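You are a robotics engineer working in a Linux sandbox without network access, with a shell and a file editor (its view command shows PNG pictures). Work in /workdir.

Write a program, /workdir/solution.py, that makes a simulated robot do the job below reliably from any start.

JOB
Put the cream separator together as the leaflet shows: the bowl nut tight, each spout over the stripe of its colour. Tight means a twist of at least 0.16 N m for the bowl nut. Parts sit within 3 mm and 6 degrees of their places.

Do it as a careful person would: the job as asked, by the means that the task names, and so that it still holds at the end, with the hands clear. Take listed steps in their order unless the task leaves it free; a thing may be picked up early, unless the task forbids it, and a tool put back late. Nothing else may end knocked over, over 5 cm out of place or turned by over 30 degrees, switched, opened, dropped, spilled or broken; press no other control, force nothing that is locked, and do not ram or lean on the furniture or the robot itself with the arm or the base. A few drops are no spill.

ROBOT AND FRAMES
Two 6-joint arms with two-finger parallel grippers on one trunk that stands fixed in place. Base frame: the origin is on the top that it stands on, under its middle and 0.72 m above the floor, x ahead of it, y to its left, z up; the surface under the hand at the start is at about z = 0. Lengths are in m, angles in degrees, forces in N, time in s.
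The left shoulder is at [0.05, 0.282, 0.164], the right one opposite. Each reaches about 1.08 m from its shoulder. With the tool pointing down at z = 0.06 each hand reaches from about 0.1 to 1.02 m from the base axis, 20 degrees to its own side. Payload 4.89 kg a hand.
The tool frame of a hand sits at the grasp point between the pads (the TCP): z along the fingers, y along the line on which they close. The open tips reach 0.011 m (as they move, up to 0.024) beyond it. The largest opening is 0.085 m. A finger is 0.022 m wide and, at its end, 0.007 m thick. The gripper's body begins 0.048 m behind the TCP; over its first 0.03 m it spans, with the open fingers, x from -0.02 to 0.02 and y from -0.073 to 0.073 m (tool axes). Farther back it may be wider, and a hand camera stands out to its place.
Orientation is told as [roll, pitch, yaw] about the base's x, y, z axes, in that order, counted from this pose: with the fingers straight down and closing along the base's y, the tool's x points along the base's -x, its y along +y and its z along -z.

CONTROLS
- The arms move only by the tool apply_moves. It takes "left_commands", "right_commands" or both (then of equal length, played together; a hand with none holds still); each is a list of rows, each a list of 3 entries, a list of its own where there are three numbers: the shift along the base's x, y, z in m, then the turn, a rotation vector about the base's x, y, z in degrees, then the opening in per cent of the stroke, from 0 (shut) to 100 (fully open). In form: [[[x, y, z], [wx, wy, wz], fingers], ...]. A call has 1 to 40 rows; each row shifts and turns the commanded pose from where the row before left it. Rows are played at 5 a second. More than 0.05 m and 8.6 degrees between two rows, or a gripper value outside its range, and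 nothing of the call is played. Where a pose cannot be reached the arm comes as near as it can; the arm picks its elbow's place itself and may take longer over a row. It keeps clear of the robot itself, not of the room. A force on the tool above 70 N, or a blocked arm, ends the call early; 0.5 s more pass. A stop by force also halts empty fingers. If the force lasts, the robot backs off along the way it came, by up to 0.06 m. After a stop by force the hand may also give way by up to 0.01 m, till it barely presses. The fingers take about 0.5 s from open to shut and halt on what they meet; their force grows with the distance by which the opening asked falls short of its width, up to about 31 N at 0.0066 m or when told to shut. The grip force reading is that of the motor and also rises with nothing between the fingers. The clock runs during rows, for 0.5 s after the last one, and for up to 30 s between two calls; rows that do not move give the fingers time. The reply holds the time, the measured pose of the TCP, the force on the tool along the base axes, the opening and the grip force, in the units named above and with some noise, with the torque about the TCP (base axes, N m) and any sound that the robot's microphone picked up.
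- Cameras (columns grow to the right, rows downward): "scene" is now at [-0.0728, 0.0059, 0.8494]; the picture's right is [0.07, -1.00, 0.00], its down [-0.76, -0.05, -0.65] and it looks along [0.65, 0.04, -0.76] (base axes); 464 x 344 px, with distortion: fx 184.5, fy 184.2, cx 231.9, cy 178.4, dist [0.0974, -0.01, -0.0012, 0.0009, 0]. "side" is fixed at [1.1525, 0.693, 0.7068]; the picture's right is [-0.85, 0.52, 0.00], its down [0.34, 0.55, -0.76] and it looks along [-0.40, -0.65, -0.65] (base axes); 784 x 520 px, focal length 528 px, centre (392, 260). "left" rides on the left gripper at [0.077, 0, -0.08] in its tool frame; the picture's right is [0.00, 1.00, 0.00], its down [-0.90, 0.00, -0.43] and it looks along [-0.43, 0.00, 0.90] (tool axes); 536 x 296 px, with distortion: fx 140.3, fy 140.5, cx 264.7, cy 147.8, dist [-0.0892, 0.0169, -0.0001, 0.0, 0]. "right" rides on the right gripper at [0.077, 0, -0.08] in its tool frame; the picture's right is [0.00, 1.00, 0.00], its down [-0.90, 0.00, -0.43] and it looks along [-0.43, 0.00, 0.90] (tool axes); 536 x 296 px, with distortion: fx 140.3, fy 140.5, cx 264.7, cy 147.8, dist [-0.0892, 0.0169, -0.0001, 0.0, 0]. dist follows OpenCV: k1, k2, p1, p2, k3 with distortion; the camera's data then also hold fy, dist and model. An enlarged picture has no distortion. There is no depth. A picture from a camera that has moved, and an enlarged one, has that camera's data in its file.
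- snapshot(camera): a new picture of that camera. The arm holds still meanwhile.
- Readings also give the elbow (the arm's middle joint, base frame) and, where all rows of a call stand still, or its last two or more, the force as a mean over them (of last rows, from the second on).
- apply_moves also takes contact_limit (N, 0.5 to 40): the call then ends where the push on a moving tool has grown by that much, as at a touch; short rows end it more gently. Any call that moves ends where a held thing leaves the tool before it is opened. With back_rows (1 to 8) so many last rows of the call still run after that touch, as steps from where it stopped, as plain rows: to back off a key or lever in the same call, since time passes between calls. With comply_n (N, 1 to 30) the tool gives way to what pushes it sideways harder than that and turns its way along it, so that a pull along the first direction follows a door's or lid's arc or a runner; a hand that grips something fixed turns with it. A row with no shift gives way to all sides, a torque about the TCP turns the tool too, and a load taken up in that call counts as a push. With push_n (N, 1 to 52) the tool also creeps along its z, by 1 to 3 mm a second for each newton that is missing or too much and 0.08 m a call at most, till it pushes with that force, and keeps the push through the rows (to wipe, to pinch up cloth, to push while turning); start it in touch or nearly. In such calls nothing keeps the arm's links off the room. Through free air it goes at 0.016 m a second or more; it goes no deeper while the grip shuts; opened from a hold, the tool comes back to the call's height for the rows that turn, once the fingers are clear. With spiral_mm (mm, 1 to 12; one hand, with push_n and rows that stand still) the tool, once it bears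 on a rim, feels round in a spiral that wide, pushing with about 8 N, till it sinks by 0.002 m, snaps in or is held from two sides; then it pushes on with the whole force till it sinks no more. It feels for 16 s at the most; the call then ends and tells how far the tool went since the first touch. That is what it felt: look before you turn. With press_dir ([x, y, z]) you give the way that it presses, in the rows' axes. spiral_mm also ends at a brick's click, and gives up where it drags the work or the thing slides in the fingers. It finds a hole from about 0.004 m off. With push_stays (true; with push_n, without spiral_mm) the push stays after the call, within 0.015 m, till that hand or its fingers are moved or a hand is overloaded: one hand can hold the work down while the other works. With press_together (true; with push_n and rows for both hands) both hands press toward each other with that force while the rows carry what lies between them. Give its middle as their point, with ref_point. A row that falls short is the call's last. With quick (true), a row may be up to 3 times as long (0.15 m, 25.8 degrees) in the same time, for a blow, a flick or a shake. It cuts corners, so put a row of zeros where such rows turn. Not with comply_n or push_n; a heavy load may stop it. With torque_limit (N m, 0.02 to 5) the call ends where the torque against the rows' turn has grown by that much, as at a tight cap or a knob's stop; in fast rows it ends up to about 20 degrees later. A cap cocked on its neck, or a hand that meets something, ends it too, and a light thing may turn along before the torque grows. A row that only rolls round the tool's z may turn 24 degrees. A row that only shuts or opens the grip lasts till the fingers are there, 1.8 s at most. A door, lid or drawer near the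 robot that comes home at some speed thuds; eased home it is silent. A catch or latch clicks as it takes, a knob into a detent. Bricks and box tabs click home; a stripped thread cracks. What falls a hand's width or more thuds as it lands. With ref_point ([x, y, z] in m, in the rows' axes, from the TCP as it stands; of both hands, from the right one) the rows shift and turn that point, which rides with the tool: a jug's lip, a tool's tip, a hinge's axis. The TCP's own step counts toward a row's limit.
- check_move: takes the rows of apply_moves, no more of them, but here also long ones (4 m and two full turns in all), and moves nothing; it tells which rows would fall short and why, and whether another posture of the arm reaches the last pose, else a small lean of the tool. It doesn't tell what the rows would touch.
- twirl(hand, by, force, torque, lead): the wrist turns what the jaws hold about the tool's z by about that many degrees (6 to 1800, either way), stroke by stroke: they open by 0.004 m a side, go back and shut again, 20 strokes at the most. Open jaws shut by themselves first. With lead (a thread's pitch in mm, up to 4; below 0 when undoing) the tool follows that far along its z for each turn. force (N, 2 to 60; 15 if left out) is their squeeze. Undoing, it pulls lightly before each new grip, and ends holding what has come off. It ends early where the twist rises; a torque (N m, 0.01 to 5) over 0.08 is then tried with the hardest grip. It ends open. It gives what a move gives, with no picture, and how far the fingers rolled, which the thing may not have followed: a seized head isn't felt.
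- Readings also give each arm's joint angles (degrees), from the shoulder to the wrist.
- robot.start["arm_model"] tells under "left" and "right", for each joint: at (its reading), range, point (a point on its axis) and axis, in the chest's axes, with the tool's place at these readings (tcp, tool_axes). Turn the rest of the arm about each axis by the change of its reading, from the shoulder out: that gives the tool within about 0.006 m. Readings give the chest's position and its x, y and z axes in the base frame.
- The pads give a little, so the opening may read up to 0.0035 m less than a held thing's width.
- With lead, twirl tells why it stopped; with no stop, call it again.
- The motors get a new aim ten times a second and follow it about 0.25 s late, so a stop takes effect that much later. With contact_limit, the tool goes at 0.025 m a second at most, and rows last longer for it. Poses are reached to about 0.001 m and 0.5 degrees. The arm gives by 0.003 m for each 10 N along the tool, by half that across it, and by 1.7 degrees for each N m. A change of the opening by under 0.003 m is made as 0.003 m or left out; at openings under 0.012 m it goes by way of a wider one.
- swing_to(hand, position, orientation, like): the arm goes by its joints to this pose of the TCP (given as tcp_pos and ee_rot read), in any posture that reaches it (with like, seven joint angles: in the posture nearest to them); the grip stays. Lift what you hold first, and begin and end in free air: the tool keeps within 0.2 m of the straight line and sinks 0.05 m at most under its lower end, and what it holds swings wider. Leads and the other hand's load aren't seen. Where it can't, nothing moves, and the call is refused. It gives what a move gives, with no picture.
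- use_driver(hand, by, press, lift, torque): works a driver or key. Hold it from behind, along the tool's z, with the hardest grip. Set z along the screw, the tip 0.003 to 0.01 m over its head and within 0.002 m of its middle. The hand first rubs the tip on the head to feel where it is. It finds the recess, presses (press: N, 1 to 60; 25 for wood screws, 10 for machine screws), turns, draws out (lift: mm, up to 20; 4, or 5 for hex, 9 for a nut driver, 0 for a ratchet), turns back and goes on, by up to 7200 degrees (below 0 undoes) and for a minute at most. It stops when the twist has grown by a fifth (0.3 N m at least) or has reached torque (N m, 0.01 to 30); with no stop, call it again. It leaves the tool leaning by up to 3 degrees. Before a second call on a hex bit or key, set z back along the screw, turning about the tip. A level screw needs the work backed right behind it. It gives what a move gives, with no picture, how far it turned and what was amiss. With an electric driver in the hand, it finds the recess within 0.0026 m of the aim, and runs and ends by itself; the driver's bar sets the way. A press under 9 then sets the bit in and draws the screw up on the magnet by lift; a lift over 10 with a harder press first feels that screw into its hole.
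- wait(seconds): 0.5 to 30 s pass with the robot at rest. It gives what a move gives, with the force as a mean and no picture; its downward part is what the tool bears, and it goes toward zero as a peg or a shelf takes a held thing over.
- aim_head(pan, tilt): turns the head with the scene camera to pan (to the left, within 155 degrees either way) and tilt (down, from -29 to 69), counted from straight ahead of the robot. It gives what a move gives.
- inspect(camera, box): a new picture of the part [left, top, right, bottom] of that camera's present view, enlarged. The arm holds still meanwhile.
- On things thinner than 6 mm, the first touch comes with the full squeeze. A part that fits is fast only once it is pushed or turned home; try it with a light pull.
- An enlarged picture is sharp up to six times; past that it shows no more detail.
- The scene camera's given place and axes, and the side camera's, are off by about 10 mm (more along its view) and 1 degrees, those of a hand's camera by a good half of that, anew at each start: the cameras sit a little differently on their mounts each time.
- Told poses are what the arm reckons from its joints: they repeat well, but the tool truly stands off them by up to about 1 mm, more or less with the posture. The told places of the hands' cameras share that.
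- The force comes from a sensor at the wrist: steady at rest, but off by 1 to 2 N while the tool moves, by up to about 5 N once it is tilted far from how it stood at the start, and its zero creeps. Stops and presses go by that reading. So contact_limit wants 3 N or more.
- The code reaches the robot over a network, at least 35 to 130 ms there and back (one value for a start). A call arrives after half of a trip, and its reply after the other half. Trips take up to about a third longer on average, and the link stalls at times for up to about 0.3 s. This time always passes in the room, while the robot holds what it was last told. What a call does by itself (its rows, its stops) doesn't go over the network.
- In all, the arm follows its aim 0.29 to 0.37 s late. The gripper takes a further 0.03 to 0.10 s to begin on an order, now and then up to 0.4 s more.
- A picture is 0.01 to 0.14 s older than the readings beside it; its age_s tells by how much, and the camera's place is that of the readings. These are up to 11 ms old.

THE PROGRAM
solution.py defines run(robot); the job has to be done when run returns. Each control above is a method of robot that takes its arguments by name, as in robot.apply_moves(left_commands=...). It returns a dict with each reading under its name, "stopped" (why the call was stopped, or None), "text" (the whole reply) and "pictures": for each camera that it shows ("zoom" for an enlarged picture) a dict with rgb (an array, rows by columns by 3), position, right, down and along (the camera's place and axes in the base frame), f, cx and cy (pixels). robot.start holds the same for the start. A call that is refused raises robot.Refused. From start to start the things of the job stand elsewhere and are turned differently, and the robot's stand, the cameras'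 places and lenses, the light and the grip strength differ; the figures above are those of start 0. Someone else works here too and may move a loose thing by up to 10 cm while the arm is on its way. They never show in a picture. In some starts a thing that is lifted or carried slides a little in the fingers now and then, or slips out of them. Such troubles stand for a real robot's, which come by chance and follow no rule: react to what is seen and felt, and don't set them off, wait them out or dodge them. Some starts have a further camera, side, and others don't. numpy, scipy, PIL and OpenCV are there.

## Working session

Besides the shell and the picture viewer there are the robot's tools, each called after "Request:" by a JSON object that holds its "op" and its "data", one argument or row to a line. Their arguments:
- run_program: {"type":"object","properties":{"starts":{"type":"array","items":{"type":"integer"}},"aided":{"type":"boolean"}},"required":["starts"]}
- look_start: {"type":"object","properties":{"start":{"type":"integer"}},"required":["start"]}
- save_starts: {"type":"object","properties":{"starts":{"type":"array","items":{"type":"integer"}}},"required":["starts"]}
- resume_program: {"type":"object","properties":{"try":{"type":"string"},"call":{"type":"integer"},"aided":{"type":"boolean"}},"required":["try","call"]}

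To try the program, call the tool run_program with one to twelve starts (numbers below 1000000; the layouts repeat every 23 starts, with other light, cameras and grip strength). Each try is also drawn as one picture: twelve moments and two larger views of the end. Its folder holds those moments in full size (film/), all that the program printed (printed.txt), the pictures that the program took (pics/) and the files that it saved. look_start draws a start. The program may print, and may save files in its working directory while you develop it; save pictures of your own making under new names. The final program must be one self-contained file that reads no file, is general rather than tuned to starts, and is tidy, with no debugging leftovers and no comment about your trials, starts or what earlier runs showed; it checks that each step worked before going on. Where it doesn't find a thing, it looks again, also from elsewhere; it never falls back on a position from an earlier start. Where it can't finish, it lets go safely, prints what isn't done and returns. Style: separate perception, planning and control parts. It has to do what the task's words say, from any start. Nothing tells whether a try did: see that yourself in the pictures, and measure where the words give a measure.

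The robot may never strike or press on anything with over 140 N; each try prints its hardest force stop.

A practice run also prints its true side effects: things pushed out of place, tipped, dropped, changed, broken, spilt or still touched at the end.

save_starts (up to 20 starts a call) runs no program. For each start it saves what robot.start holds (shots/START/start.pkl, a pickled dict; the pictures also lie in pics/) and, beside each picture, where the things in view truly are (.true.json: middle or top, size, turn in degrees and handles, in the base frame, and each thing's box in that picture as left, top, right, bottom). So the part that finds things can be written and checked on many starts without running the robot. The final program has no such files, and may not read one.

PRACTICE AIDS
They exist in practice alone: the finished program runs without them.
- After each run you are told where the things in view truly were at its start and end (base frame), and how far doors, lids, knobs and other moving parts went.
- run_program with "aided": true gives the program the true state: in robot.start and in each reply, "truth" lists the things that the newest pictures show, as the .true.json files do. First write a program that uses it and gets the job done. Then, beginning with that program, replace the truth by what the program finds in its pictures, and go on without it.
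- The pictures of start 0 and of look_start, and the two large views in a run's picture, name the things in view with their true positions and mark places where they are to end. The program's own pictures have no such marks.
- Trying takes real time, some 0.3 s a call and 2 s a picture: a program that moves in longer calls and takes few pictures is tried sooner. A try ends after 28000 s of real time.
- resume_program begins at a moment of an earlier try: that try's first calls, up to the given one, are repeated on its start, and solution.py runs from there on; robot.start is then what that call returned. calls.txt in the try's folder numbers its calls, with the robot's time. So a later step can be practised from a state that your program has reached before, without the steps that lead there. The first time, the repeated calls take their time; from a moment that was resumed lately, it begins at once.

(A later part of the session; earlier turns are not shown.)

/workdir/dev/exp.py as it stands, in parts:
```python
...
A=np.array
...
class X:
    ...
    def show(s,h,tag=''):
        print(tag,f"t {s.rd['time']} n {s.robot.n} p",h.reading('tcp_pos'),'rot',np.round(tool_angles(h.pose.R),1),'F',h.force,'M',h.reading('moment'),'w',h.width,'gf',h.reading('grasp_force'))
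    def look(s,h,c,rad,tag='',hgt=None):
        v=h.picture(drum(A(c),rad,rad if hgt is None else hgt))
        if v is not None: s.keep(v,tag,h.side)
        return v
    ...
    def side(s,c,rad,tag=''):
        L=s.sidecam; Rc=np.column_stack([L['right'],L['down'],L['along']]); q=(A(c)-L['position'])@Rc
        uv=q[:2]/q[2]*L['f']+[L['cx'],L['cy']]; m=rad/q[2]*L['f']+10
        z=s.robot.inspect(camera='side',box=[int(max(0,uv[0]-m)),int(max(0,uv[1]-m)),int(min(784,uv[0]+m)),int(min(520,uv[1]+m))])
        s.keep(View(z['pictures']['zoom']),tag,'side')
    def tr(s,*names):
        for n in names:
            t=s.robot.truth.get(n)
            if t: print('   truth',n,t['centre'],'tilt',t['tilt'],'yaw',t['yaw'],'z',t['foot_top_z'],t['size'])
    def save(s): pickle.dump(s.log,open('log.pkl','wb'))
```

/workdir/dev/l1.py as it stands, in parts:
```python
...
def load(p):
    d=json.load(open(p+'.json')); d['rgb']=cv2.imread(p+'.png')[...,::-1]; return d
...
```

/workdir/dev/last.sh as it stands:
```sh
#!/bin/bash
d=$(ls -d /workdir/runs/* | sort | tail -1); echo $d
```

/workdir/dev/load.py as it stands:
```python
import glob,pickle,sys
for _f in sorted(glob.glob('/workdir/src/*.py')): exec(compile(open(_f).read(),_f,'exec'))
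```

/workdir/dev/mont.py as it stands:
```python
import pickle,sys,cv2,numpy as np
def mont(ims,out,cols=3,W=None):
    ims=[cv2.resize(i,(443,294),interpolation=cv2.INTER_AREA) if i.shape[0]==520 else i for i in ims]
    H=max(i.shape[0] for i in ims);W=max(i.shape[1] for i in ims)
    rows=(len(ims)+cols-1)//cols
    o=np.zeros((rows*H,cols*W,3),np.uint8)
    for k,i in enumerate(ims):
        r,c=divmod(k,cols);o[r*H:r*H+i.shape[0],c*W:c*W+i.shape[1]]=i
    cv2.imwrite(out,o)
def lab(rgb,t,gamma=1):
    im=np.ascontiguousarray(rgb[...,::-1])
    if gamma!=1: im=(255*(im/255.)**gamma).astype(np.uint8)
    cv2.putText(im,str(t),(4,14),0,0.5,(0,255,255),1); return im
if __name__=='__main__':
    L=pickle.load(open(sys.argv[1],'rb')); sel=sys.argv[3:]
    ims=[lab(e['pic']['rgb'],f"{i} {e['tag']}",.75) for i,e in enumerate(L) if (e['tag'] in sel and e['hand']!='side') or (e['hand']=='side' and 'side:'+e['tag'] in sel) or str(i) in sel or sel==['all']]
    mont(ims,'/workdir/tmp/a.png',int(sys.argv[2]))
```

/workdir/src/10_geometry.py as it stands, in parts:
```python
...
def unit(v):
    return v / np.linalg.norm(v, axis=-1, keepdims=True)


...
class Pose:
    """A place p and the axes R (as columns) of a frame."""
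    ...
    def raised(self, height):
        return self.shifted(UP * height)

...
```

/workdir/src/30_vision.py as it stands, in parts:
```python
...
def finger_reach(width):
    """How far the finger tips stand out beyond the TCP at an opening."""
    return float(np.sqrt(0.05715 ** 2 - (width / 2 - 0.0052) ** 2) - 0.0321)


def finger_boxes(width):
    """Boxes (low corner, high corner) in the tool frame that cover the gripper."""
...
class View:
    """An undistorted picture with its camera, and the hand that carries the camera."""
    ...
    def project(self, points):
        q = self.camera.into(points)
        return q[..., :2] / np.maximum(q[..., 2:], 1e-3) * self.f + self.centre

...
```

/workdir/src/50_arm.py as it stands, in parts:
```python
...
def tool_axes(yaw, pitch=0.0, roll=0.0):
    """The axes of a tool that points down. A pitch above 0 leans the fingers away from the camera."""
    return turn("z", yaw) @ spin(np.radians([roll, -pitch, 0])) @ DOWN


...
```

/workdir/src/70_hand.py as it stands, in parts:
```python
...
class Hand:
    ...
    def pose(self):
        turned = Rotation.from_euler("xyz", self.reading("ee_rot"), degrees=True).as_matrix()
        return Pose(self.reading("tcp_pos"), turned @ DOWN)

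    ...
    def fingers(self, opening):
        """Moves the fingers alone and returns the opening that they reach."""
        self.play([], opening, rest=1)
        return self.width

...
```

```bash
cd /workdir; python3 dev/mont.py runs/007_start0/log.pkl 4 ring side:ring; cp tmp/a.png tmp/b.png; python3 dev/mont.py runs/007_start0/log.pkl 4 leaf side:grip
```

```text
(no output)
```

View /workdir/tmp/b.png

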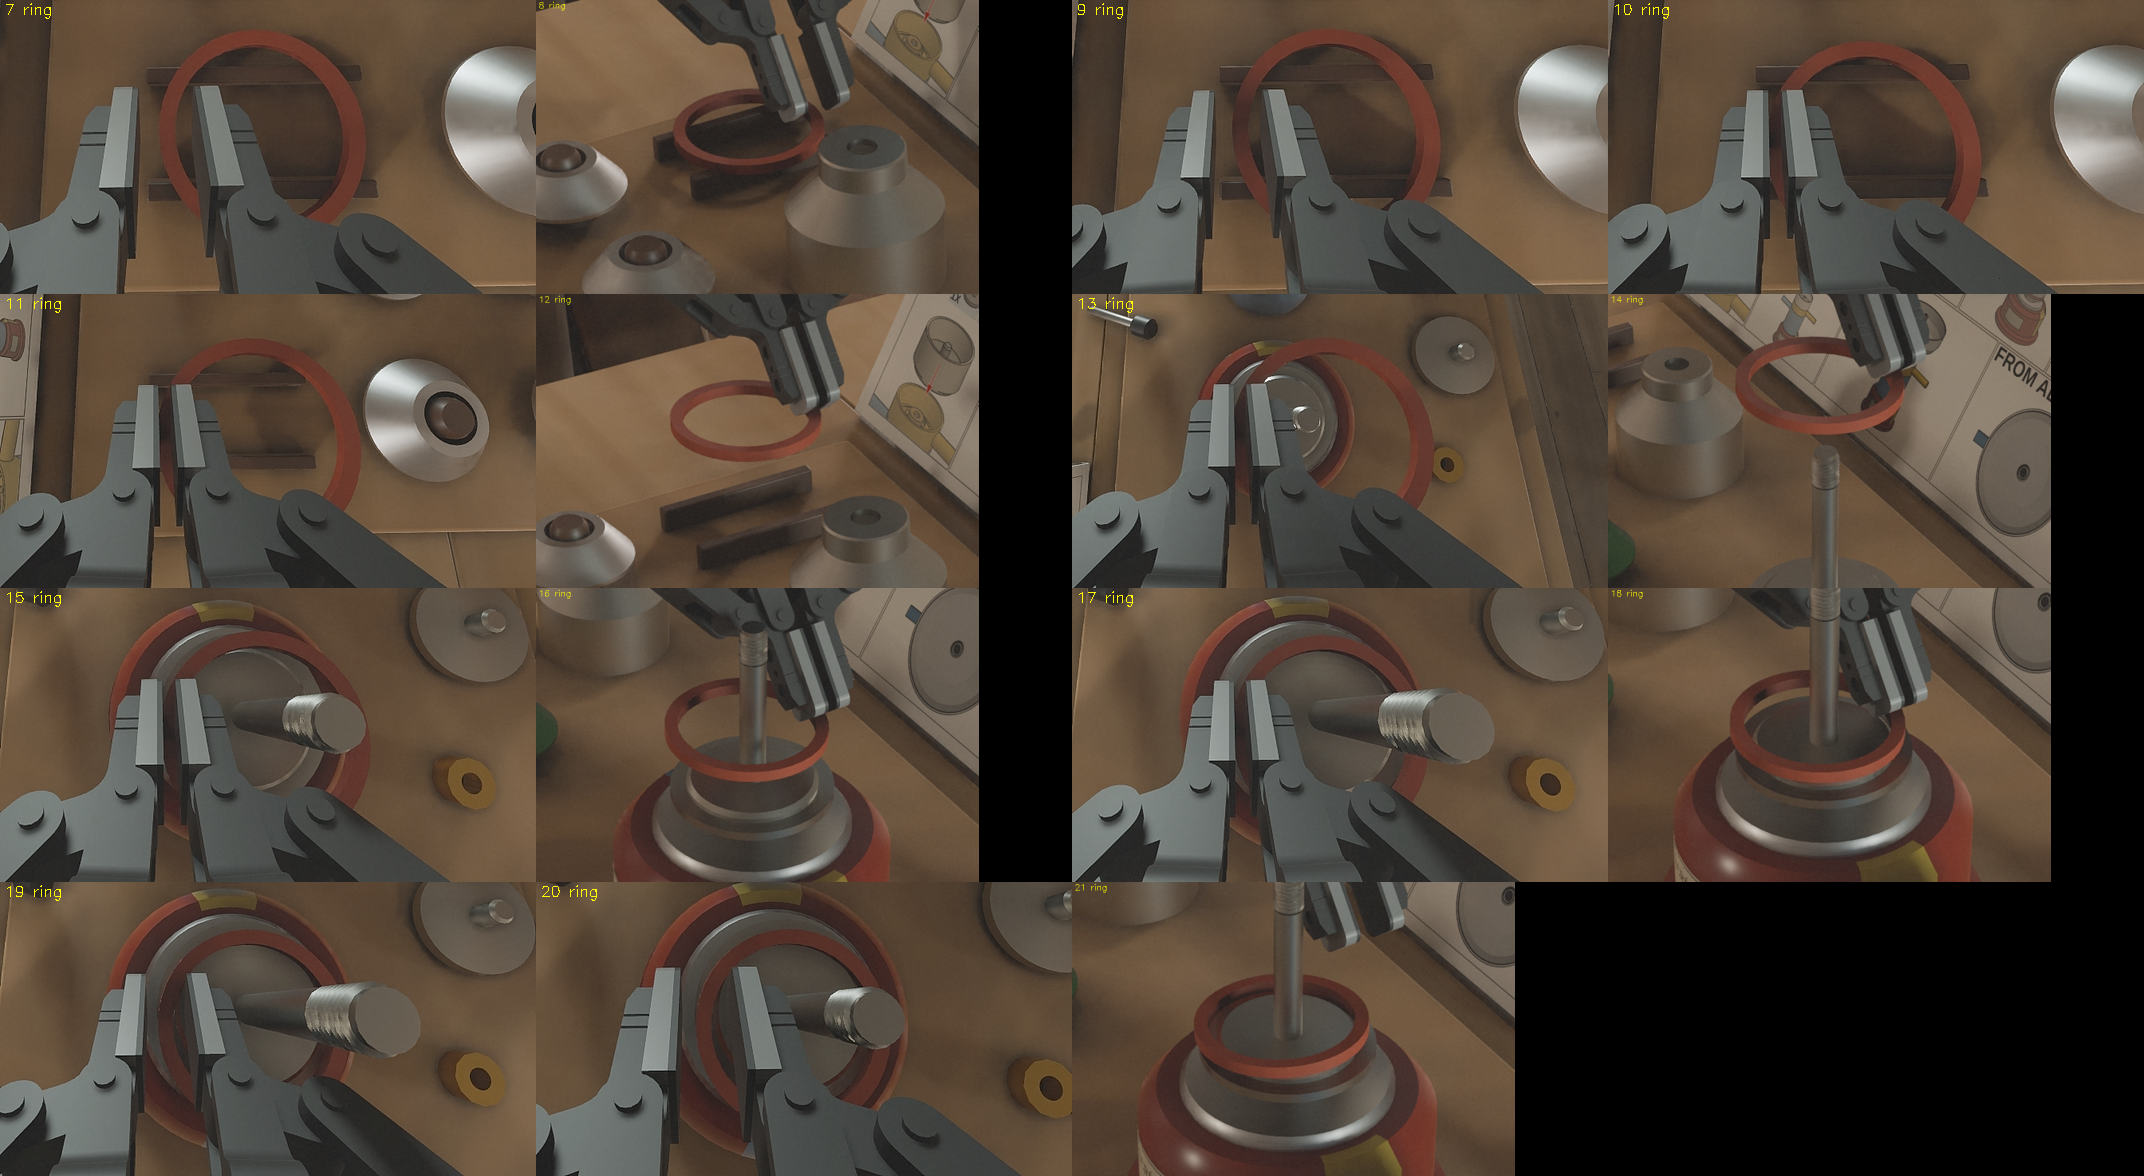

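View /workdir/tmp/a.png

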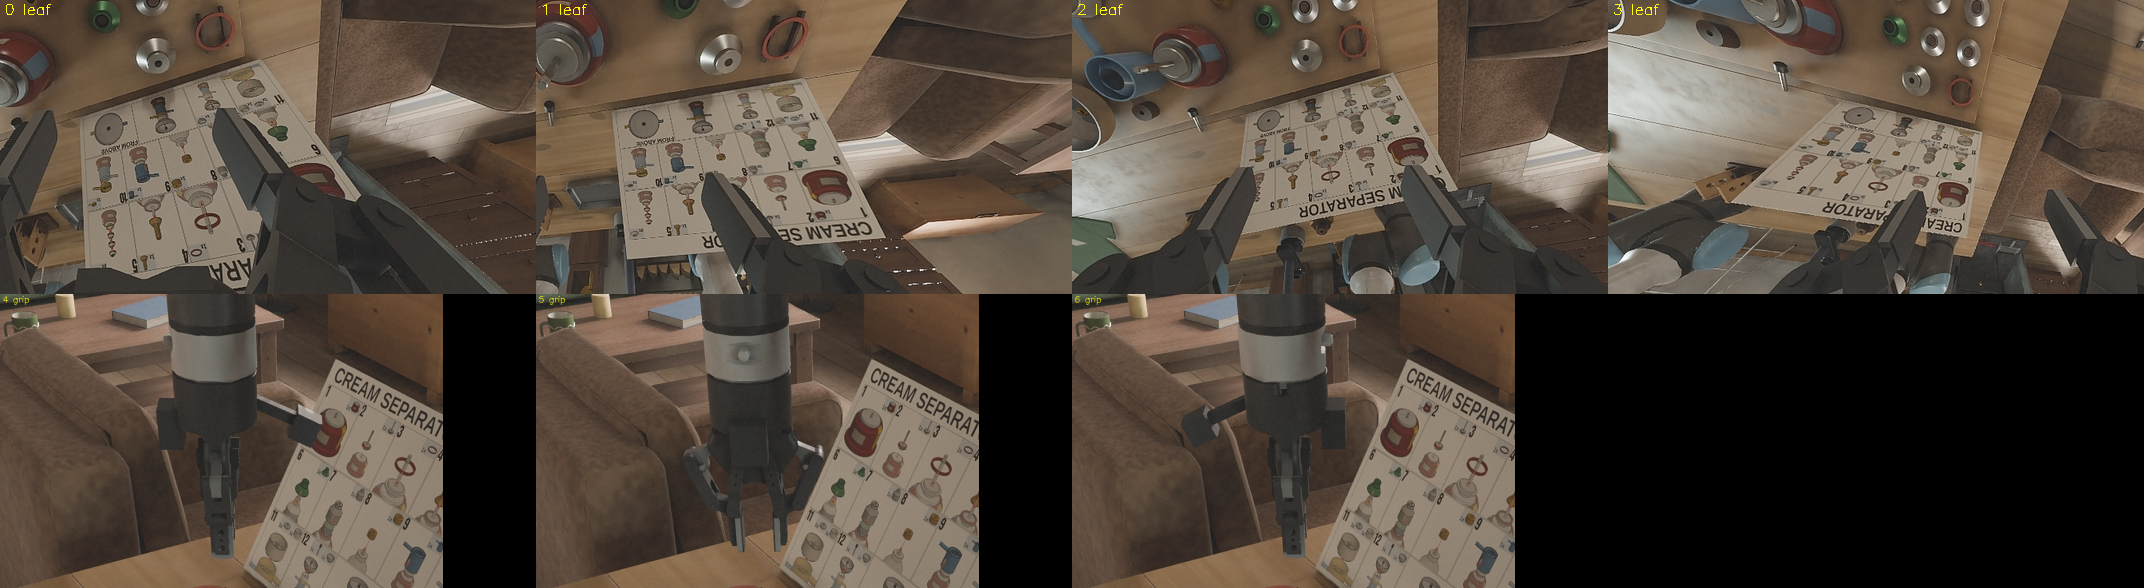

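```bash
cd /workdir; cat > dev/l2.py <<'E'
exec(open('/workdir/dev/load.py').read())
sys.path.insert(0,'dev'); from mont import *
L=pickle.load(open('runs/007_start0/log.pkl','rb')); m=pickle.load(open('tmp/mm0.pkl','rb'))
V=[View(e['pic'],Pose(**m['right']) if e['hand']=='right' else None) for e in L]
def tri(obs):
    H=np.zeros((3,3));b=np.zeros(3)
    for i,u in obs:
        v=V[i]; r=unit(v.camera.R@np.r_[(np.array(u)-[536*i,0]-v.centre)/v.f,1]); M=np.eye(3)-np.outer(r,r); H+=M;b+=M@v.camera.p
    p=np.linalg.solve(H,b); return np.round(p,4),[np.round(V[i].project(p)+[536*i,0]-u,1) for i,u in obs]
print('bl',tri([(0,(259,58)),(1,(803,80)),(2,(1394,72)),(3,(1982,132))]))
print('br',tri([(0,(80,115)),(1,(612,110)),(2,(1246,116)),(3,(1841,100))]))
print('tr',tri([(1,(628,259)),(3,(1733,203))]))
print('tl',tri([(1,(886,237)),(3,(1970,231))]))
boxes=[*finger_boxes(.03),((-.04,-.04,-.2),(.04,.04,-.085)),((.062,-.018,-.122),(.102,.018,-.078)),((-.06,-.022,-.125),(-.03,.022,-.072))]
ims=[]
for i,tip in ((4,None),(5,None),(6,None)):
    v=V[i]; p,R,w=L[i]['tools']['right']; t=Pose(p,R); im=lab(L[i]['pic']['rgb'],i,.6)
    for lo,hi in boxes:
        C=np.array([[(lo,hi)[k>>j&1][j] for j in range(3)] for k in range(8)]); u=v.project(t.out(C))+[float(sys.argv[1]),float(sys.argv[2])]
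        for a in range(8):
            for j in range(3):
                if not a>>j&1: cv2.line(im,tuple(u[a].astype(int)),tuple(u[a|1<<j].astype(int)),(0,255,0),1,cv2.LINE_AA)
    ims.append(im[:519,200:620])
mont(ims,'tmp/a.png',3)
E
python3 dev/l2.py 0 0
```

```text
bl (array([ 0.5539, -0.4746,  0.0022]), [array([1.7, 0.9]), array([ 0.4, -1.8]), array([-1.3,  0.7]), array([0.2, 0.2])])
br (array([ 0.5468, -0.0511,  0.0009]), [array([-0.8,  2.7]), array([-1. ,  0.6]), array([ 0.5, -1.7]), array([ 1.9, -0.1])])
tr (array([ 0.3953, -0.0565,  0.2634]), [array([ 0. , -0.2]), array([-0.3,  0.1])])
tl (array([ 0.4093, -0.4776,  0.2599]), [array([ 0.8, -3.9]), array([-1.9,  2.8])])
```

View /workdir/tmp/a.png

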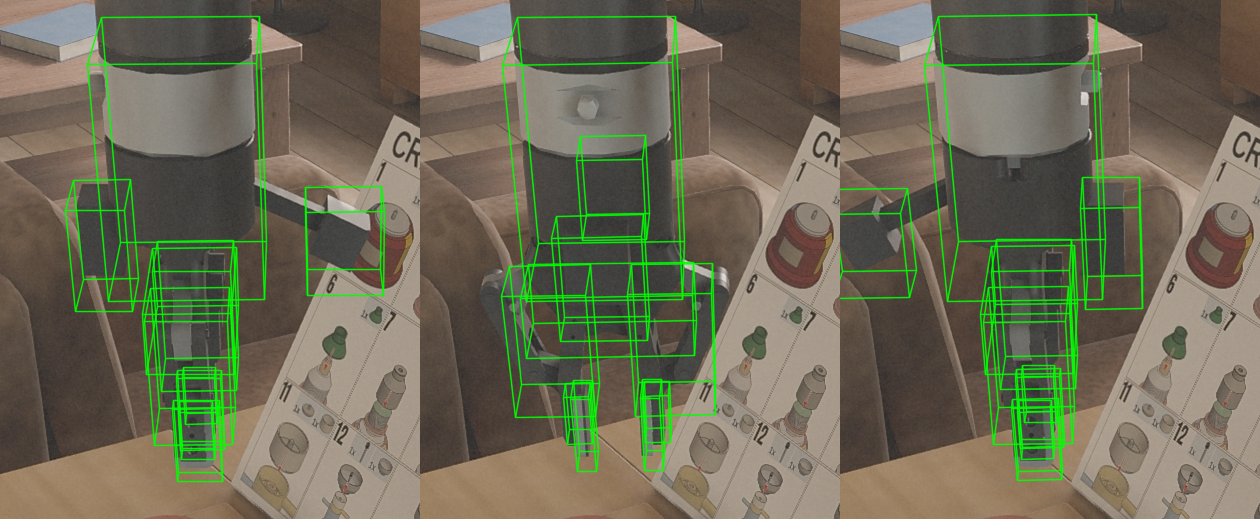

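```bash
cd /workdir
cat >> dev/exp.py <<'E'
def gripat(c,zc,yaw,pitch,depth,off=(0,0,0),w=.03):
    "tool whose pad point `depth` behind the tips (on the tool axis) is at c+zc+off"
    R=tool_axes(yaw,pitch); return Pose(A(c)+UP*zc+off-R[:,2]*(finger_reach(w)-depth),R)
E
cat > solution.py <<'E'
exec(open('/workdir/dev/exp.py').read())
def run(robot):
    x=X(robot); h=x.R; B=A([.7212,-.0106,0])
    c=A([.6564,-.3855,.022])
    R=tool_axes(-90,-40); corner=A([-.011,0,finger_reach(.005)-.0007])
    def at(c): return Pose(c+A([-.03275,0,-.0015])-R@corner,R)
    h.go(Pose((.7,-.1,.25),tool_axes(-20)),at(c).raised(.15),at(c).raised(.02),opening=.016)
    h.go(at(c),step=.005,rest=1); h.fingers(0)
    h.go(at(c).raised(.04),step=.01); h.go(at(c).raised(.19),at(B+UP*.21),step=.03,rest=2); x.look(h,B+UP*.2,.045,'ring',.02); x.tr('rubber ring')
    e=(B-x.robot.truth['rubber ring']['centre'])*[1,1,0]
    h.go(at(B+e+UP*.125),step=.015); h.go(at(B+e+UP*.104),step=.003,contact_limit=3)
    h.go(h.aim.raised(.001)); h.fingers(.012); h.go(h.aim.raised(.03),step=.01,rest=1); x.look(h,B+UP*.11,.045,'ring',.01); x.side(B+UP*.11,.04,'ring'); x.tr('rubber ring')
    h.go(h.aim.raised(.08),Pose((.72,-.1,.25),tool_axes(0)))
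    def pp(name,c,zc,depth,w,zseat,yaw=0,pitch=0,extra=.003,up=.19,rad=.04,to=B,squeeze=0,true=None):
        c=A(c); g=lambda c: gripat(c,zc,yaw,pitch,depth,w=w); lift=g(c).raised(.07); mid=g(A([.76,(c[1]+to[1])/2,up]))
        h.go(mid,lift,g(c).raised(.03),opening=w+.014); h.go(g(c),step=.01,rest=1); h.fingers(squeeze); x.show(h,name+' grip')
        h.go(lift,mid,g(to+UP*up),step=.035,rest=2); x.look(h,to+UP*(up+.01),rad,name,.02)
        if true: x.tr(true)
        h.go(g(to+UP*(zseat-extra)),step=.005,contact_limit=4); print(name,'bottom z',round(h.pose.p[2]-g(to).p[2],4),h.force)
        h.fingers(w+.014); h.go(g(to+UP*(up+.01)),step=.03,rest=1); x.look(h,to+UP*(zseat+.02),.04,name+' after',.04)
    pp('dist',[.8223,-.125,.01],.04,.008,.022,.1057,10,15,true='brass distributor')
    for k,(X_,y) in enumerate([(.921,-.2055),(.921,-.2955),(.921,-.3855),(.836,-.2055),(.836,-.2955),(.836,-.3855),(.751,-.2955),(.751,-.3855)]):
        pp('disc',[X_+.0004,y,.022],.001,.005,.058,.135 if k<3 else .13,0,[20,15,10][k] if k<3 else 0,0,squeeze=.045)
    x.side(B+UP*.14,.05,'stack')
    pp('green',[.7514,-.2055,.022],.022,.004,.03,.133,true='green top cone')
    pp('hood',[.6563,-.2706,.01],.058,.005,.039,.1033,true='bowl hood'); x.side(B+UP*.14,.05,'stack'); x.tr('bowl hood','rubber ring')
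    S=A([.70,-.16,0])
    pp('nut',[.8803,-.0548,.01],.008,.005,.029,.01,15,18,up=.12,rad=.02,to=S)
    g=lambda c: gripat(c,.007,20,0,.005,w=.029)
    h.go(g(S+UP*.05),g(S+UP*.01),step=.015,rest=1); x.look(h,S+UP*.015,.02,'nut'); h.fingers(0); x.show(h,'nut')
    h.go(g(S+UP*.19),g(B+UP*.19),step=.03,rest=2); x.look(h,B+UP*.19,.025,'nut');x.side(B+UP*.18,.03,'nut')
    h.go(g(B+UP*.172),step=.002,contact_limit=4); x.show(h,'touch'); print('nut bottom z',round(h.pose.p[2]-g(B).p[2],4)); x.look(h,B+UP*.18,.025,'nut');x.side(B+UP*.18,.03,'nut')
    x.save()
E
```

```text
(no output)
```

Request:
{"op": "resume_program", "data": {
  "try": "005_start0",
  "call": 56,
  "aided": true
}}

```text
start 0: the program ran to its end; ended at 301 s after 135 calls; force stops 0; side effects: sep bowl is still touched; picture: runs/008_start0/film.png
truly, at the start (base frame, m): bowl foot middle [0.664, -0.132, 0.058], turned -93.0 degrees; brass distributor middle [0.822, -0.125, 0.039], turned -15.0 degrees; cone disc middle [0.921, -0.386, 0.03], turned 90.0 degrees; cone disc middle [0.921, -0.296, 0.03], turned 90.0 degrees; rubber ring middle [0.656, -0.386, 0.025], turned 90.0 degrees; cone disc middle [0.921, -0.206, 0.03], turned 90.0 degrees; cone disc middle [0.836, -0.386, 0.03], turned 90.0 degrees; cone disc middle [0.836, -0.296, 0.03], turned 90.0 degrees; bowl hood middle [0.656, -0.271, 0.042], turned 90.0 degrees; cone disc middle [0.836, -0.206, 0.03], turned 90.0 degrees; cone disc middle [0.751, -0.386, 0.03], turned 90.0 degrees; cone disc middle [0.751, -0.296, 0.03], turned 90.0 degrees; milk tank middle [0.681, 0.34, 0.05], turned 68.0 degrees; green top cone middle [0.751, -0.206, 0.036], turned 90.0 degrees; blue milk spout middle [0.76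, 0.139, 0.053], turned 0.0 degrees; tap stopper middle [0.571, 0.088, 0.015], turned 72.0 degrees
truly, at the end (base frame, m): bowl foot middle [0.721, -0.011, 0.134], turned -93.0 degrees; brass distributor middle [0.721, -0.011, 0.135], turned -15.0 degrees; cone disc middle [0.721, -0.011, 0.122], turned 80.0 degrees; cone disc middle [0.721, -0.011, 0.119], turned 93.0 degrees; rubber ring middle [0.721, -0.011, 0.104], turned 88.0 degrees; cone disc middle [0.721, -0.011, 0.116], turned 90.0 degrees; cone disc middle [0.721, -0.011, 0.131], turned 90.0 degrees; cone disc middle [0.72, -0.01, 0.128], turned 88.0 degrees; bowl hood middle [0.721, -0.011, 0.139], turned 90.0 degrees; cone disc middle [0.72, -0.01, 0.125], turned 88.0 degrees; cone disc middle [0.721, -0.011, 0.138], turned 90.0 degrees; cone disc middle [0.721, -0.011, 0.135], turned 90.0 degrees; milk tank middle [0.681, 0.34, 0.05], turned 68.0 degrees; green top cone middle [0.721, -0.011, 0.146], turned 90.0 degrees; blue milk spout middle [0.761, 0.14, 0.053], turned 0.0 degrees; tap stopper middle [0.571, 0.088, 0.015], turned 72.0 degrees
] w 0.058 gf 30.7
disc bottom z 0.1355 [-0.5 -0.6  0.4]
disc grip t 168.1 n 55 p [ 0.8356 -0.2057  0.0391] rot [ 0.2  0.1 -0.1] F [ 0.1 -0.3  0.7] M [0.06 0.01 0.01] w 0.058 gf 30.8
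disc bottom z 0.1311 [-0.2 -0.4  0.1]
disc grip t 182.7 n 64 p [ 0.8349 -0.2962  0.0386] rot [0.1 0.1 0.2] F [-0.1  0.2  1.3] M [0.01 0.01 0.  ] w 0.058 gf 31.1
disc bottom z 0.1301 [ 0.  -0.2  0.5]
disc grip t 198.2 n 73 p [ 0.8359 -0.386   0.0381] rot [0.1 0.1 0.2] F [0.  0.3 1. ] M [-0.02 -0.02  0.  ] w 0.058 gf 31.0
disc bottom z 0.1304 [-0.2  0.4  0.6]
disc grip t 213.6 n 82 p [ 0.751  -0.2962  0.0385] rot [0.1 0.1 0.2] F [-0.9  0.1  1. ] M [ 0.03 -0.1   0.  ] w 0.058 gf 30.5
disc bottom z 0.1304 [0.1 0.4 0.2]
disc grip t 229.0 n 91 p [ 0.7508 -0.3864  0.038 ] rot [0.1 0.1 0.2] F [-0.4 -0.3  0.6] M [ 0.06 -0.06 -0.01] w 0.058 gf 31.1
  > stopped in row 12 (right hand): the force on the tool changed by as much as was asked; 
disc bottom z 0.1315 [-0.6 -0.1  0.6]
green grip t 244.5 n 101 p [ 0.7509 -0.2064  0.0644] rot [ 0.1 -0.2 -0.2] F [-0.1 -0.3  0.8] M [ 0.04 -0.04 -0.01] w 0.0296 gf 30.6
   truth green top cone [0.721, -0.011, 0.204] tilt 0 yaw 90.0 z [0.19, 0.217] [0.058, 0.058, 0.027]
  > stopped in row 12 (right hand): the force on the tool changed by as much as was asked; 
green bottom z 0.1327 [-0.1 -0.3  0.7]
hood grip t 259.7 n 110 p [ 0.6562 -0.271   0.0868] rot [-0.3  0.1  0.3] F [0.2 0.  0.2] M [ 0.01  0.03 -0.01] w 0.0387 gf 30.2
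   truth bowl hood [0.721, -0.011, 0.221] tilt 0 yaw 90.0 z [0.189, 0.253] [0.071, 0.071, 0.064]
  > stopped in row 18 (right hand): the force on the tool changed by as much as was asked; 
hood bottom z 0.1075 [-0.3 -0.1  1.1]
   truth bowl hood [0.721, -0.011, 0.139] tilt 0 yaw 90.0 z [0.107, 0.171] [0.071, 0.071, 0.064]
   truth rubber ring [0.721, -0.011, 0.105] tilt 0 yaw 88.0 z [0.102, 0.107] [0.071, 0.071, 0.005]
nut grip t 276.7 n 120 p [ 0.8746 -0.0566  0.0364] rot [15.  17.9 -0.2] F [-0.9 -0.6  0.9] M [ 0.09 -0.12  0.  ] w 0.0296 gf 30.5
  > stopped in row 4 (right hand): the held thing left the tool; the commanded pose is now the measured one
nut bottom z 0.0101 [0.5 0.6 3.7]
nut t 294.2 n 128 p [ 0.7005 -0.1578  0.0375] rot [20.   0.1 -0.2] F [-0.1  0.2  0.2] M [-0.02 -0.02 -0.01] w 0.0 gf 23.0
  > stopped in row 9 (right hand): the force on the tool changed by as much as was asked; 
touch t 300.3 n 132 p [ 0.7214 -0.0084  0.2057] rot [20.   0.1 -0.2] F [0.2 0.2 1.2] M [ 0.   -0.02 -0.02] w 0.0 gf 23.2
nut bottom z 0.1794
```

```bash
cd /workdir; head -20 runs/008_start0/printed.txt | cut -c1-170; python3 dev/mont.py runs/008_start0/log.pkl 4 ring side:ring dist 'dist after' side:stack green 'green after' hood 'hood after' nut 'nut after' side:nut; sed -n '172,192p' runs/008_start0/calls.txt
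```

```text
   truth rubber ring [0.722, -0.012, 0.214] tilt 3 yaw 88.0 z [0.209, 0.218] [0.071, 0.071, 0.005]
  > stopped in row 7 (right hand): the force on the tool changed by as much as was asked; 
   truth rubber ring [0.721, -0.012, 0.105] tilt 0 yaw 88.0 z [0.102, 0.107] [0.071, 0.071, 0.005]
dist grip t 106.7 n 19 p [ 0.8175 -0.1252  0.0669] rot [10.  14.9 -0.2] F [-1.5 -0.5  0.6] M [ 0.07 -0.1   0.  ] w 0.0221 gf 30.8
   truth brass distributor [0.721, -0.01, 0.218] tilt 0 yaw -15.0 z [0.189, 0.247] [0.052, 0.052, 0.058]
  > stopped in row 18 (right hand): the force on the tool changed by as much as was asked; 
dist bottom z 0.1068 [-1.  -0.2 -1.9]
disc grip t 122.3 n 28 p [ 0.9163 -0.206   0.0373] rot [ 0.1 20.1 -0.1] F [-1.  -0.6  0.8] M [ 0.11 -0.16  0.02] w 0.058 gf 30.6
disc bottom z 0.135 [-0.5  0.   0.4]
disc grip t 137.3 n 37 p [ 0.9177 -0.2957  0.038 ] rot [ 0.1 15.   0.2] F [-0.2  0.2  0.5] M [-0.02 -0.07 -0.01] w 0.058 gf 30.5
disc bottom z 0.1352 [-0.6 -0.2  0.5]
disc grip t 152.9 n 46 p [ 0.9184 -0.3851  0.039 ] rot [ 0.2  9.8 -0.1] F [-0.4  0.4  1.4] M [-0.04 -0.01 -0.02] w 0.058 gf 30.7
disc bottom z 0.1355 [-0.5 -0.6  0.4]
disc grip t 168.1 n 55 p [ 0.8356 -0.2057  0.0391] rot [ 0.2  0.1 -0.1] F [ 0.1 -0.3  0.7] M [0.06 0.01 0.01] w 0.058 gf 30.8
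disc bottom z 0.1311 [-0.2 -0.4  0.1]
disc grip t 182.7 n 64 p [ 0.8349 -0.2962  0.0386] rot [0.1 0.1 0.2] F [-0.1  0.2  1.3] M [0.01 0.01 0.  ] w 0.058 gf 31.1
disc bottom z 0.1301 [ 0.  -0.2  0.5]
disc grip t 198.2 n 73 p [ 0.8359 -0.386   0.0381] rot [0.1 0.1 0.2] F [0.  0.3 1. ] M [-0.02 -0.02  0.  ] w 0.058 gf 31.0
disc bottom z 0.1304 [-0.2  0.4  0.6]
disc grip t 213.6 n 82 p [ 0.751  -0.2962  0.0385] rot [0.1 0.1 0.2] F [-0.9  0.1  1. ] M [ 0.03 -0.1   0.  ] w 0.058 gf 30.5
172 270.6 s apply_moves
173 270.7 s inspect
174 270.8 s inspect
175 273.4 s apply_moves
176 274.9 s apply_moves
177 276.7 s apply_moves
178 278.0 s apply_moves
179 286.4 s apply_moves
180 287.5 s apply_moves
181 289.4 s apply_moves
182 289.5 s inspect
183 292.3 s apply_moves
184 292.4 s inspect
185 294.2 s apply_moves
186 297.8 s apply_moves
187 297.9 s inspect
188 298.0 s inspect
189 300.3 s apply_moves
190 300.4 s inspect
191 300.5 s inspect
```

View /workdir/tmp/a.png

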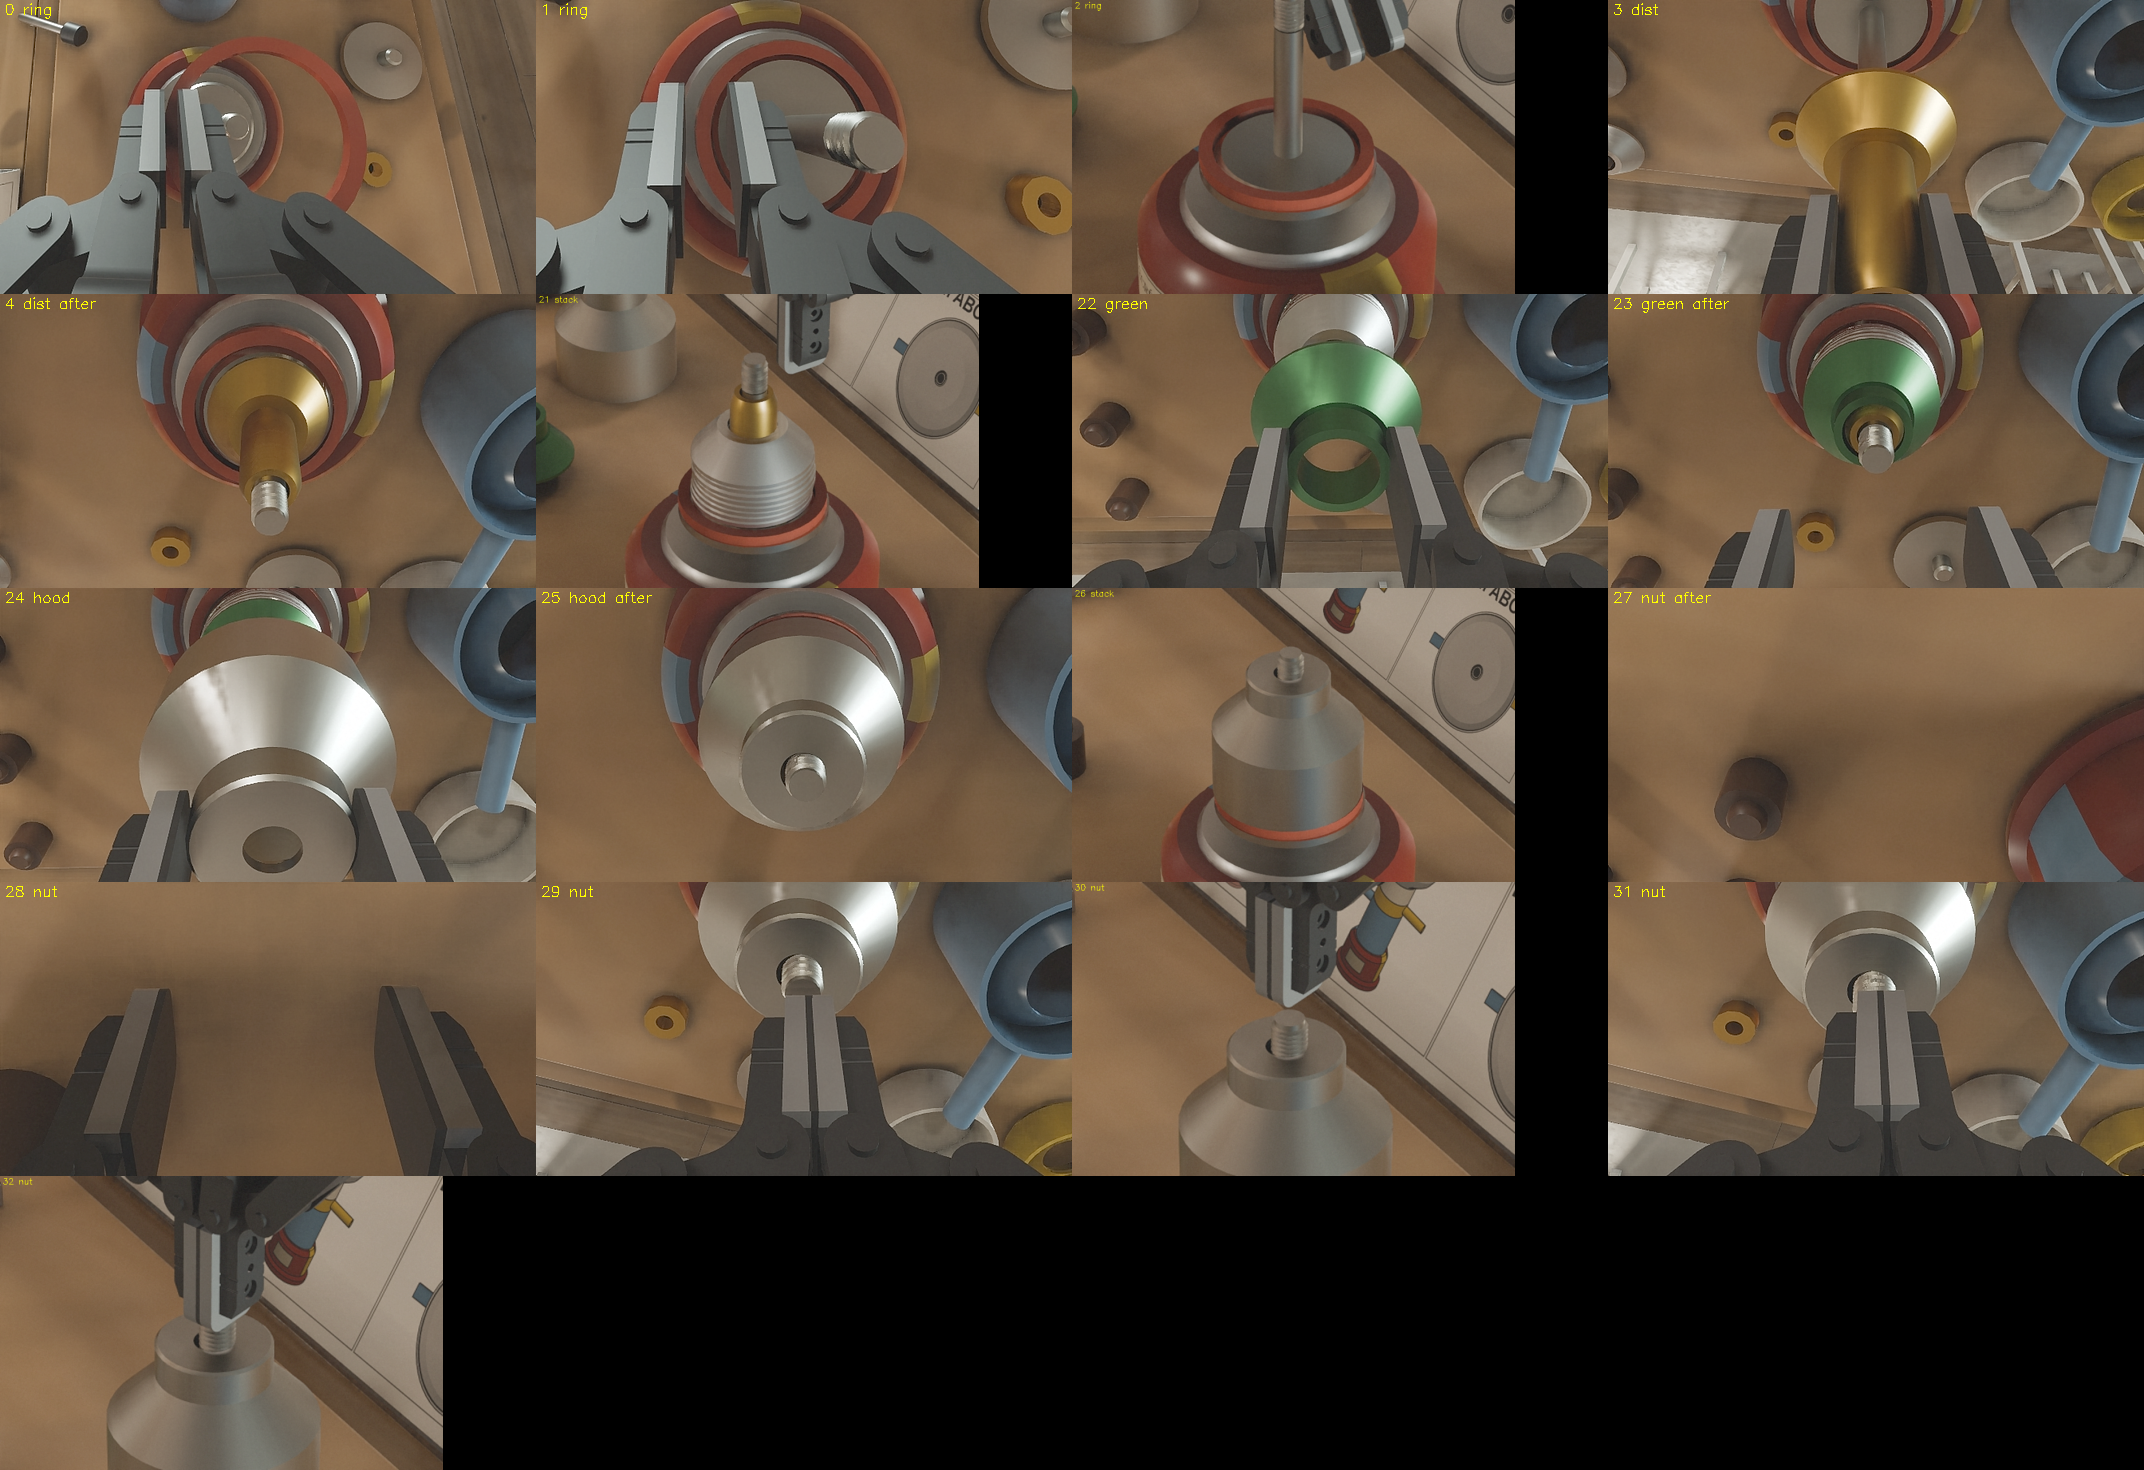

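```bash
cd /workdir
cat > solution.py <<'E'
exec(open('/workdir/dev/exp.py').read())
def run(robot):
    x=X(robot); h=x.R; B=A([.7212,-.0106,0]); c=A([.8803,-.0548,.01]); S=A([.72,-.15,.01])
    g=lambda c: gripat(c,.007,15,18,.007,w=.029)
    h.go(g(A([.8,-.06,.15])),g(c).raised(.06),g(c).raised(.02),opening=.043,rest=1); x.look(h,c,.025,'nut')
    h.go(g(c),step=.01,rest=1); x.look(h,c,.025,'nut');x.show(h,'at'); h.fingers(0); x.show(h,'grip'); x.look(h,c,.025,'nut')
    for z in (.01,.03,.06):
        h.go(g(c).raised(z),step=.02); x.show(h,z); x.look(h,c+UP*z,.025,'nut')
    if h.width<.02: return x.save()
    h.go(g(S).raised(.06),step=.03); x.show(h,'moved'); h.go(g(S).raised(-.002),step=.005,contact_limit=4); h.fingers(.043)
    g=lambda c: gripat(c,.007,15,0,.005,w=.029)
    h.go(g(S+UP*.03),g(S),step=.015,rest=1); x.look(h,S+UP*.005,.02,'nut'); h.fingers(0); x.show(h,'nut')
    h.go(g(S+UP*.19),g(B+UP*.19),step=.03,rest=2); x.look(h,B+UP*.19,.025,'nut');x.side(B+UP*.18,.03,'nut')
    h.go(g(B+UP*.172),step=.002,contact_limit=4); x.show(h,'touch'); print('nut bottom z',round(h.pose.p[2]-g(B).p[2],4)); x.look(h,B+UP*.18,.025,'nut');x.side(B+UP*.18,.03,'nut')
    x.save()
E
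```

```text
(no output)
```

Request:
{"op": "resume_program", "data": {
  "try": "008_start0",
  "call": 174,
  "aided": true
}}

```text
start 0: the program ran to its end; ended at 296 s after 27 calls; force stops 0; side effects: sep nut is still touched; picture: runs/009_start0/film.png
truly, at the start (base frame, m): bowl foot middle [0.664, -0.132, 0.058], turned -93.0 degrees; brass distributor middle [0.822, -0.125, 0.039], turned -15.0 degrees; cone disc middle [0.921, -0.386, 0.03], turned 90.0 degrees; cone disc middle [0.921, -0.296, 0.03], turned 90.0 degrees; rubber ring middle [0.656, -0.386, 0.025], turned 90.0 degrees; cone disc middle [0.921, -0.206, 0.03], turned 90.0 degrees; cone disc middle [0.836, -0.386, 0.03], turned 90.0 degrees; cone disc middle [0.836, -0.296, 0.03], turned 90.0 degrees; bowl hood middle [0.656, -0.271, 0.042], turned 90.0 degrees; cone disc middle [0.836, -0.206, 0.03], turned 90.0 degrees; cone disc middle [0.751, -0.386, 0.03], turned 90.0 degrees; cone disc middle [0.751, -0.296, 0.03], turned 90.0 degrees; milk tank middle [0.681, 0.34, 0.05], turned 68.0 degrees; green top cone middle [0.751, -0.206, 0.036], turned 90.0 degrees; blue milk spout middle [0.76, 0.139, 0.053], turned 0.0 degrees; tap stopper middle [0.571, 0.088, 0.015], turned 72.0 degrees
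truly, at the end (base frame, m): bowl foot middle [0.721, -0.011, 0.134], turned -93.0 degrees; brass distributor middle [0.721, -0.011, 0.135], turned -15.0 degrees; cone disc middle [0.721, -0.011, 0.122], turned 81.0 degrees; cone disc middle [0.721, -0.012, 0.119], turned 93.0 degrees; rubber ring middle [0.721, -0.012, 0.105], turned 88.0 degrees; cone disc middle [0.721, -0.012, 0.116], turned 90.0 degrees; cone disc middle [0.721, -0.011, 0.132], turned 88.0 degrees; cone disc middle [0.721, -0.011, 0.129], turned 86.0 degrees; bowl hood middle [0.721, -0.011, 0.139], turned 90.0 degrees; cone disc middle [0.721, -0.011, 0.125], turned 88.0 degrees; cone disc middle [0.721, -0.011, 0.138], turned 90.0 degrees; cone disc middle [0.721, -0.011, 0.135], turned 89.0 degrees; milk tank middle [0.681, 0.34, 0.05], turned 68.0 degrees; green top cone middle [0.721, -0.012, 0.147], turned 90.0 degrees; blue milk spout middle [0.761, 0.14, 0.053], turned 0.0 degrees; tap stopper middle [0.571, 0.088, 0.015], turned 72.0 degrees
at t 275.6 n 6 p [ 0.8748 -0.057   0.0346] rot [15.1 18.1  0. ] F [-0.9 -0.6  3.4] M [ 0.05 -0.04  0.01] w 0.0424 gf 0.1
grip t 277.1 n 7 p [ 0.8748 -0.0569  0.0362] rot [15.1 18.2 -0.1] F [-1.5 -0.6  6. ] M [-0.03 -0.02 -0.03] w 0.0296 gf 30.8
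0.01 t 278.1 n 9 p [ 0.8746 -0.0571  0.0425] rot [15.1 18.1  0. ] F [-0.3 -0.4 -0.9] M [ 0.06 -0.08 -0.03] w 0.0296 gf 30.6
0.03 t 279.1 n 11 p [ 0.8748 -0.0566  0.0631] rot [15.1 18.1  0. ] F [-0.6 -0.5 -0.7] M [ 0.07 -0.1  -0.03] w 0.0296 gf 30.8
0.06 t 280.4 n 13 p [ 0.8748 -0.0564  0.0929] rot [15.1 18.1  0. ] F [-1.  -0.5 -0.6] M [ 0.07 -0.17 -0.02] w 0.0296 gf 30.7
moved t 282.7 n 15 p [ 0.7142 -0.1515  0.0934] rot [15.1 18.1  0. ] F [-0.4 -0.5  0. ] M [ 0.07 -0.04 -0.01] w 0.0296 gf 30.2
  > stopped in row 13 (right hand): the force on the tool changed by as much as was asked; 
nut t 290.7 n 20 p [ 0.7199 -0.1504  0.0364] rot [15.1  0.2 -0.3] F [ 0.  -0.4  0.2] M [ 0.03  0.01 -0.01] w 0.0291 gf 30.9
  > stopped in row 6 (right hand): the force on the tool changed by as much as was asked; 
touch t 296.2 n 24 p [ 0.7198 -0.0105  0.2085] rot [15.1  0.2 -0.3] F [-1.   0.4  0.5] M [-0.01 -0.01 -0.01] w 0.0291 gf 31.0
nut bottom z 0.1822
```

```bash
cd /workdir; python3 dev/mont.py $(dev/last.sh)/log.pkl 4 all; tail -5 $(dev/last.sh)/calls.txt
```

```text
197 294.3 s inspect
198 294.4 s inspect
199 296.2 s apply_moves
200 296.3 s inspect
201 296.4 s inspect
```

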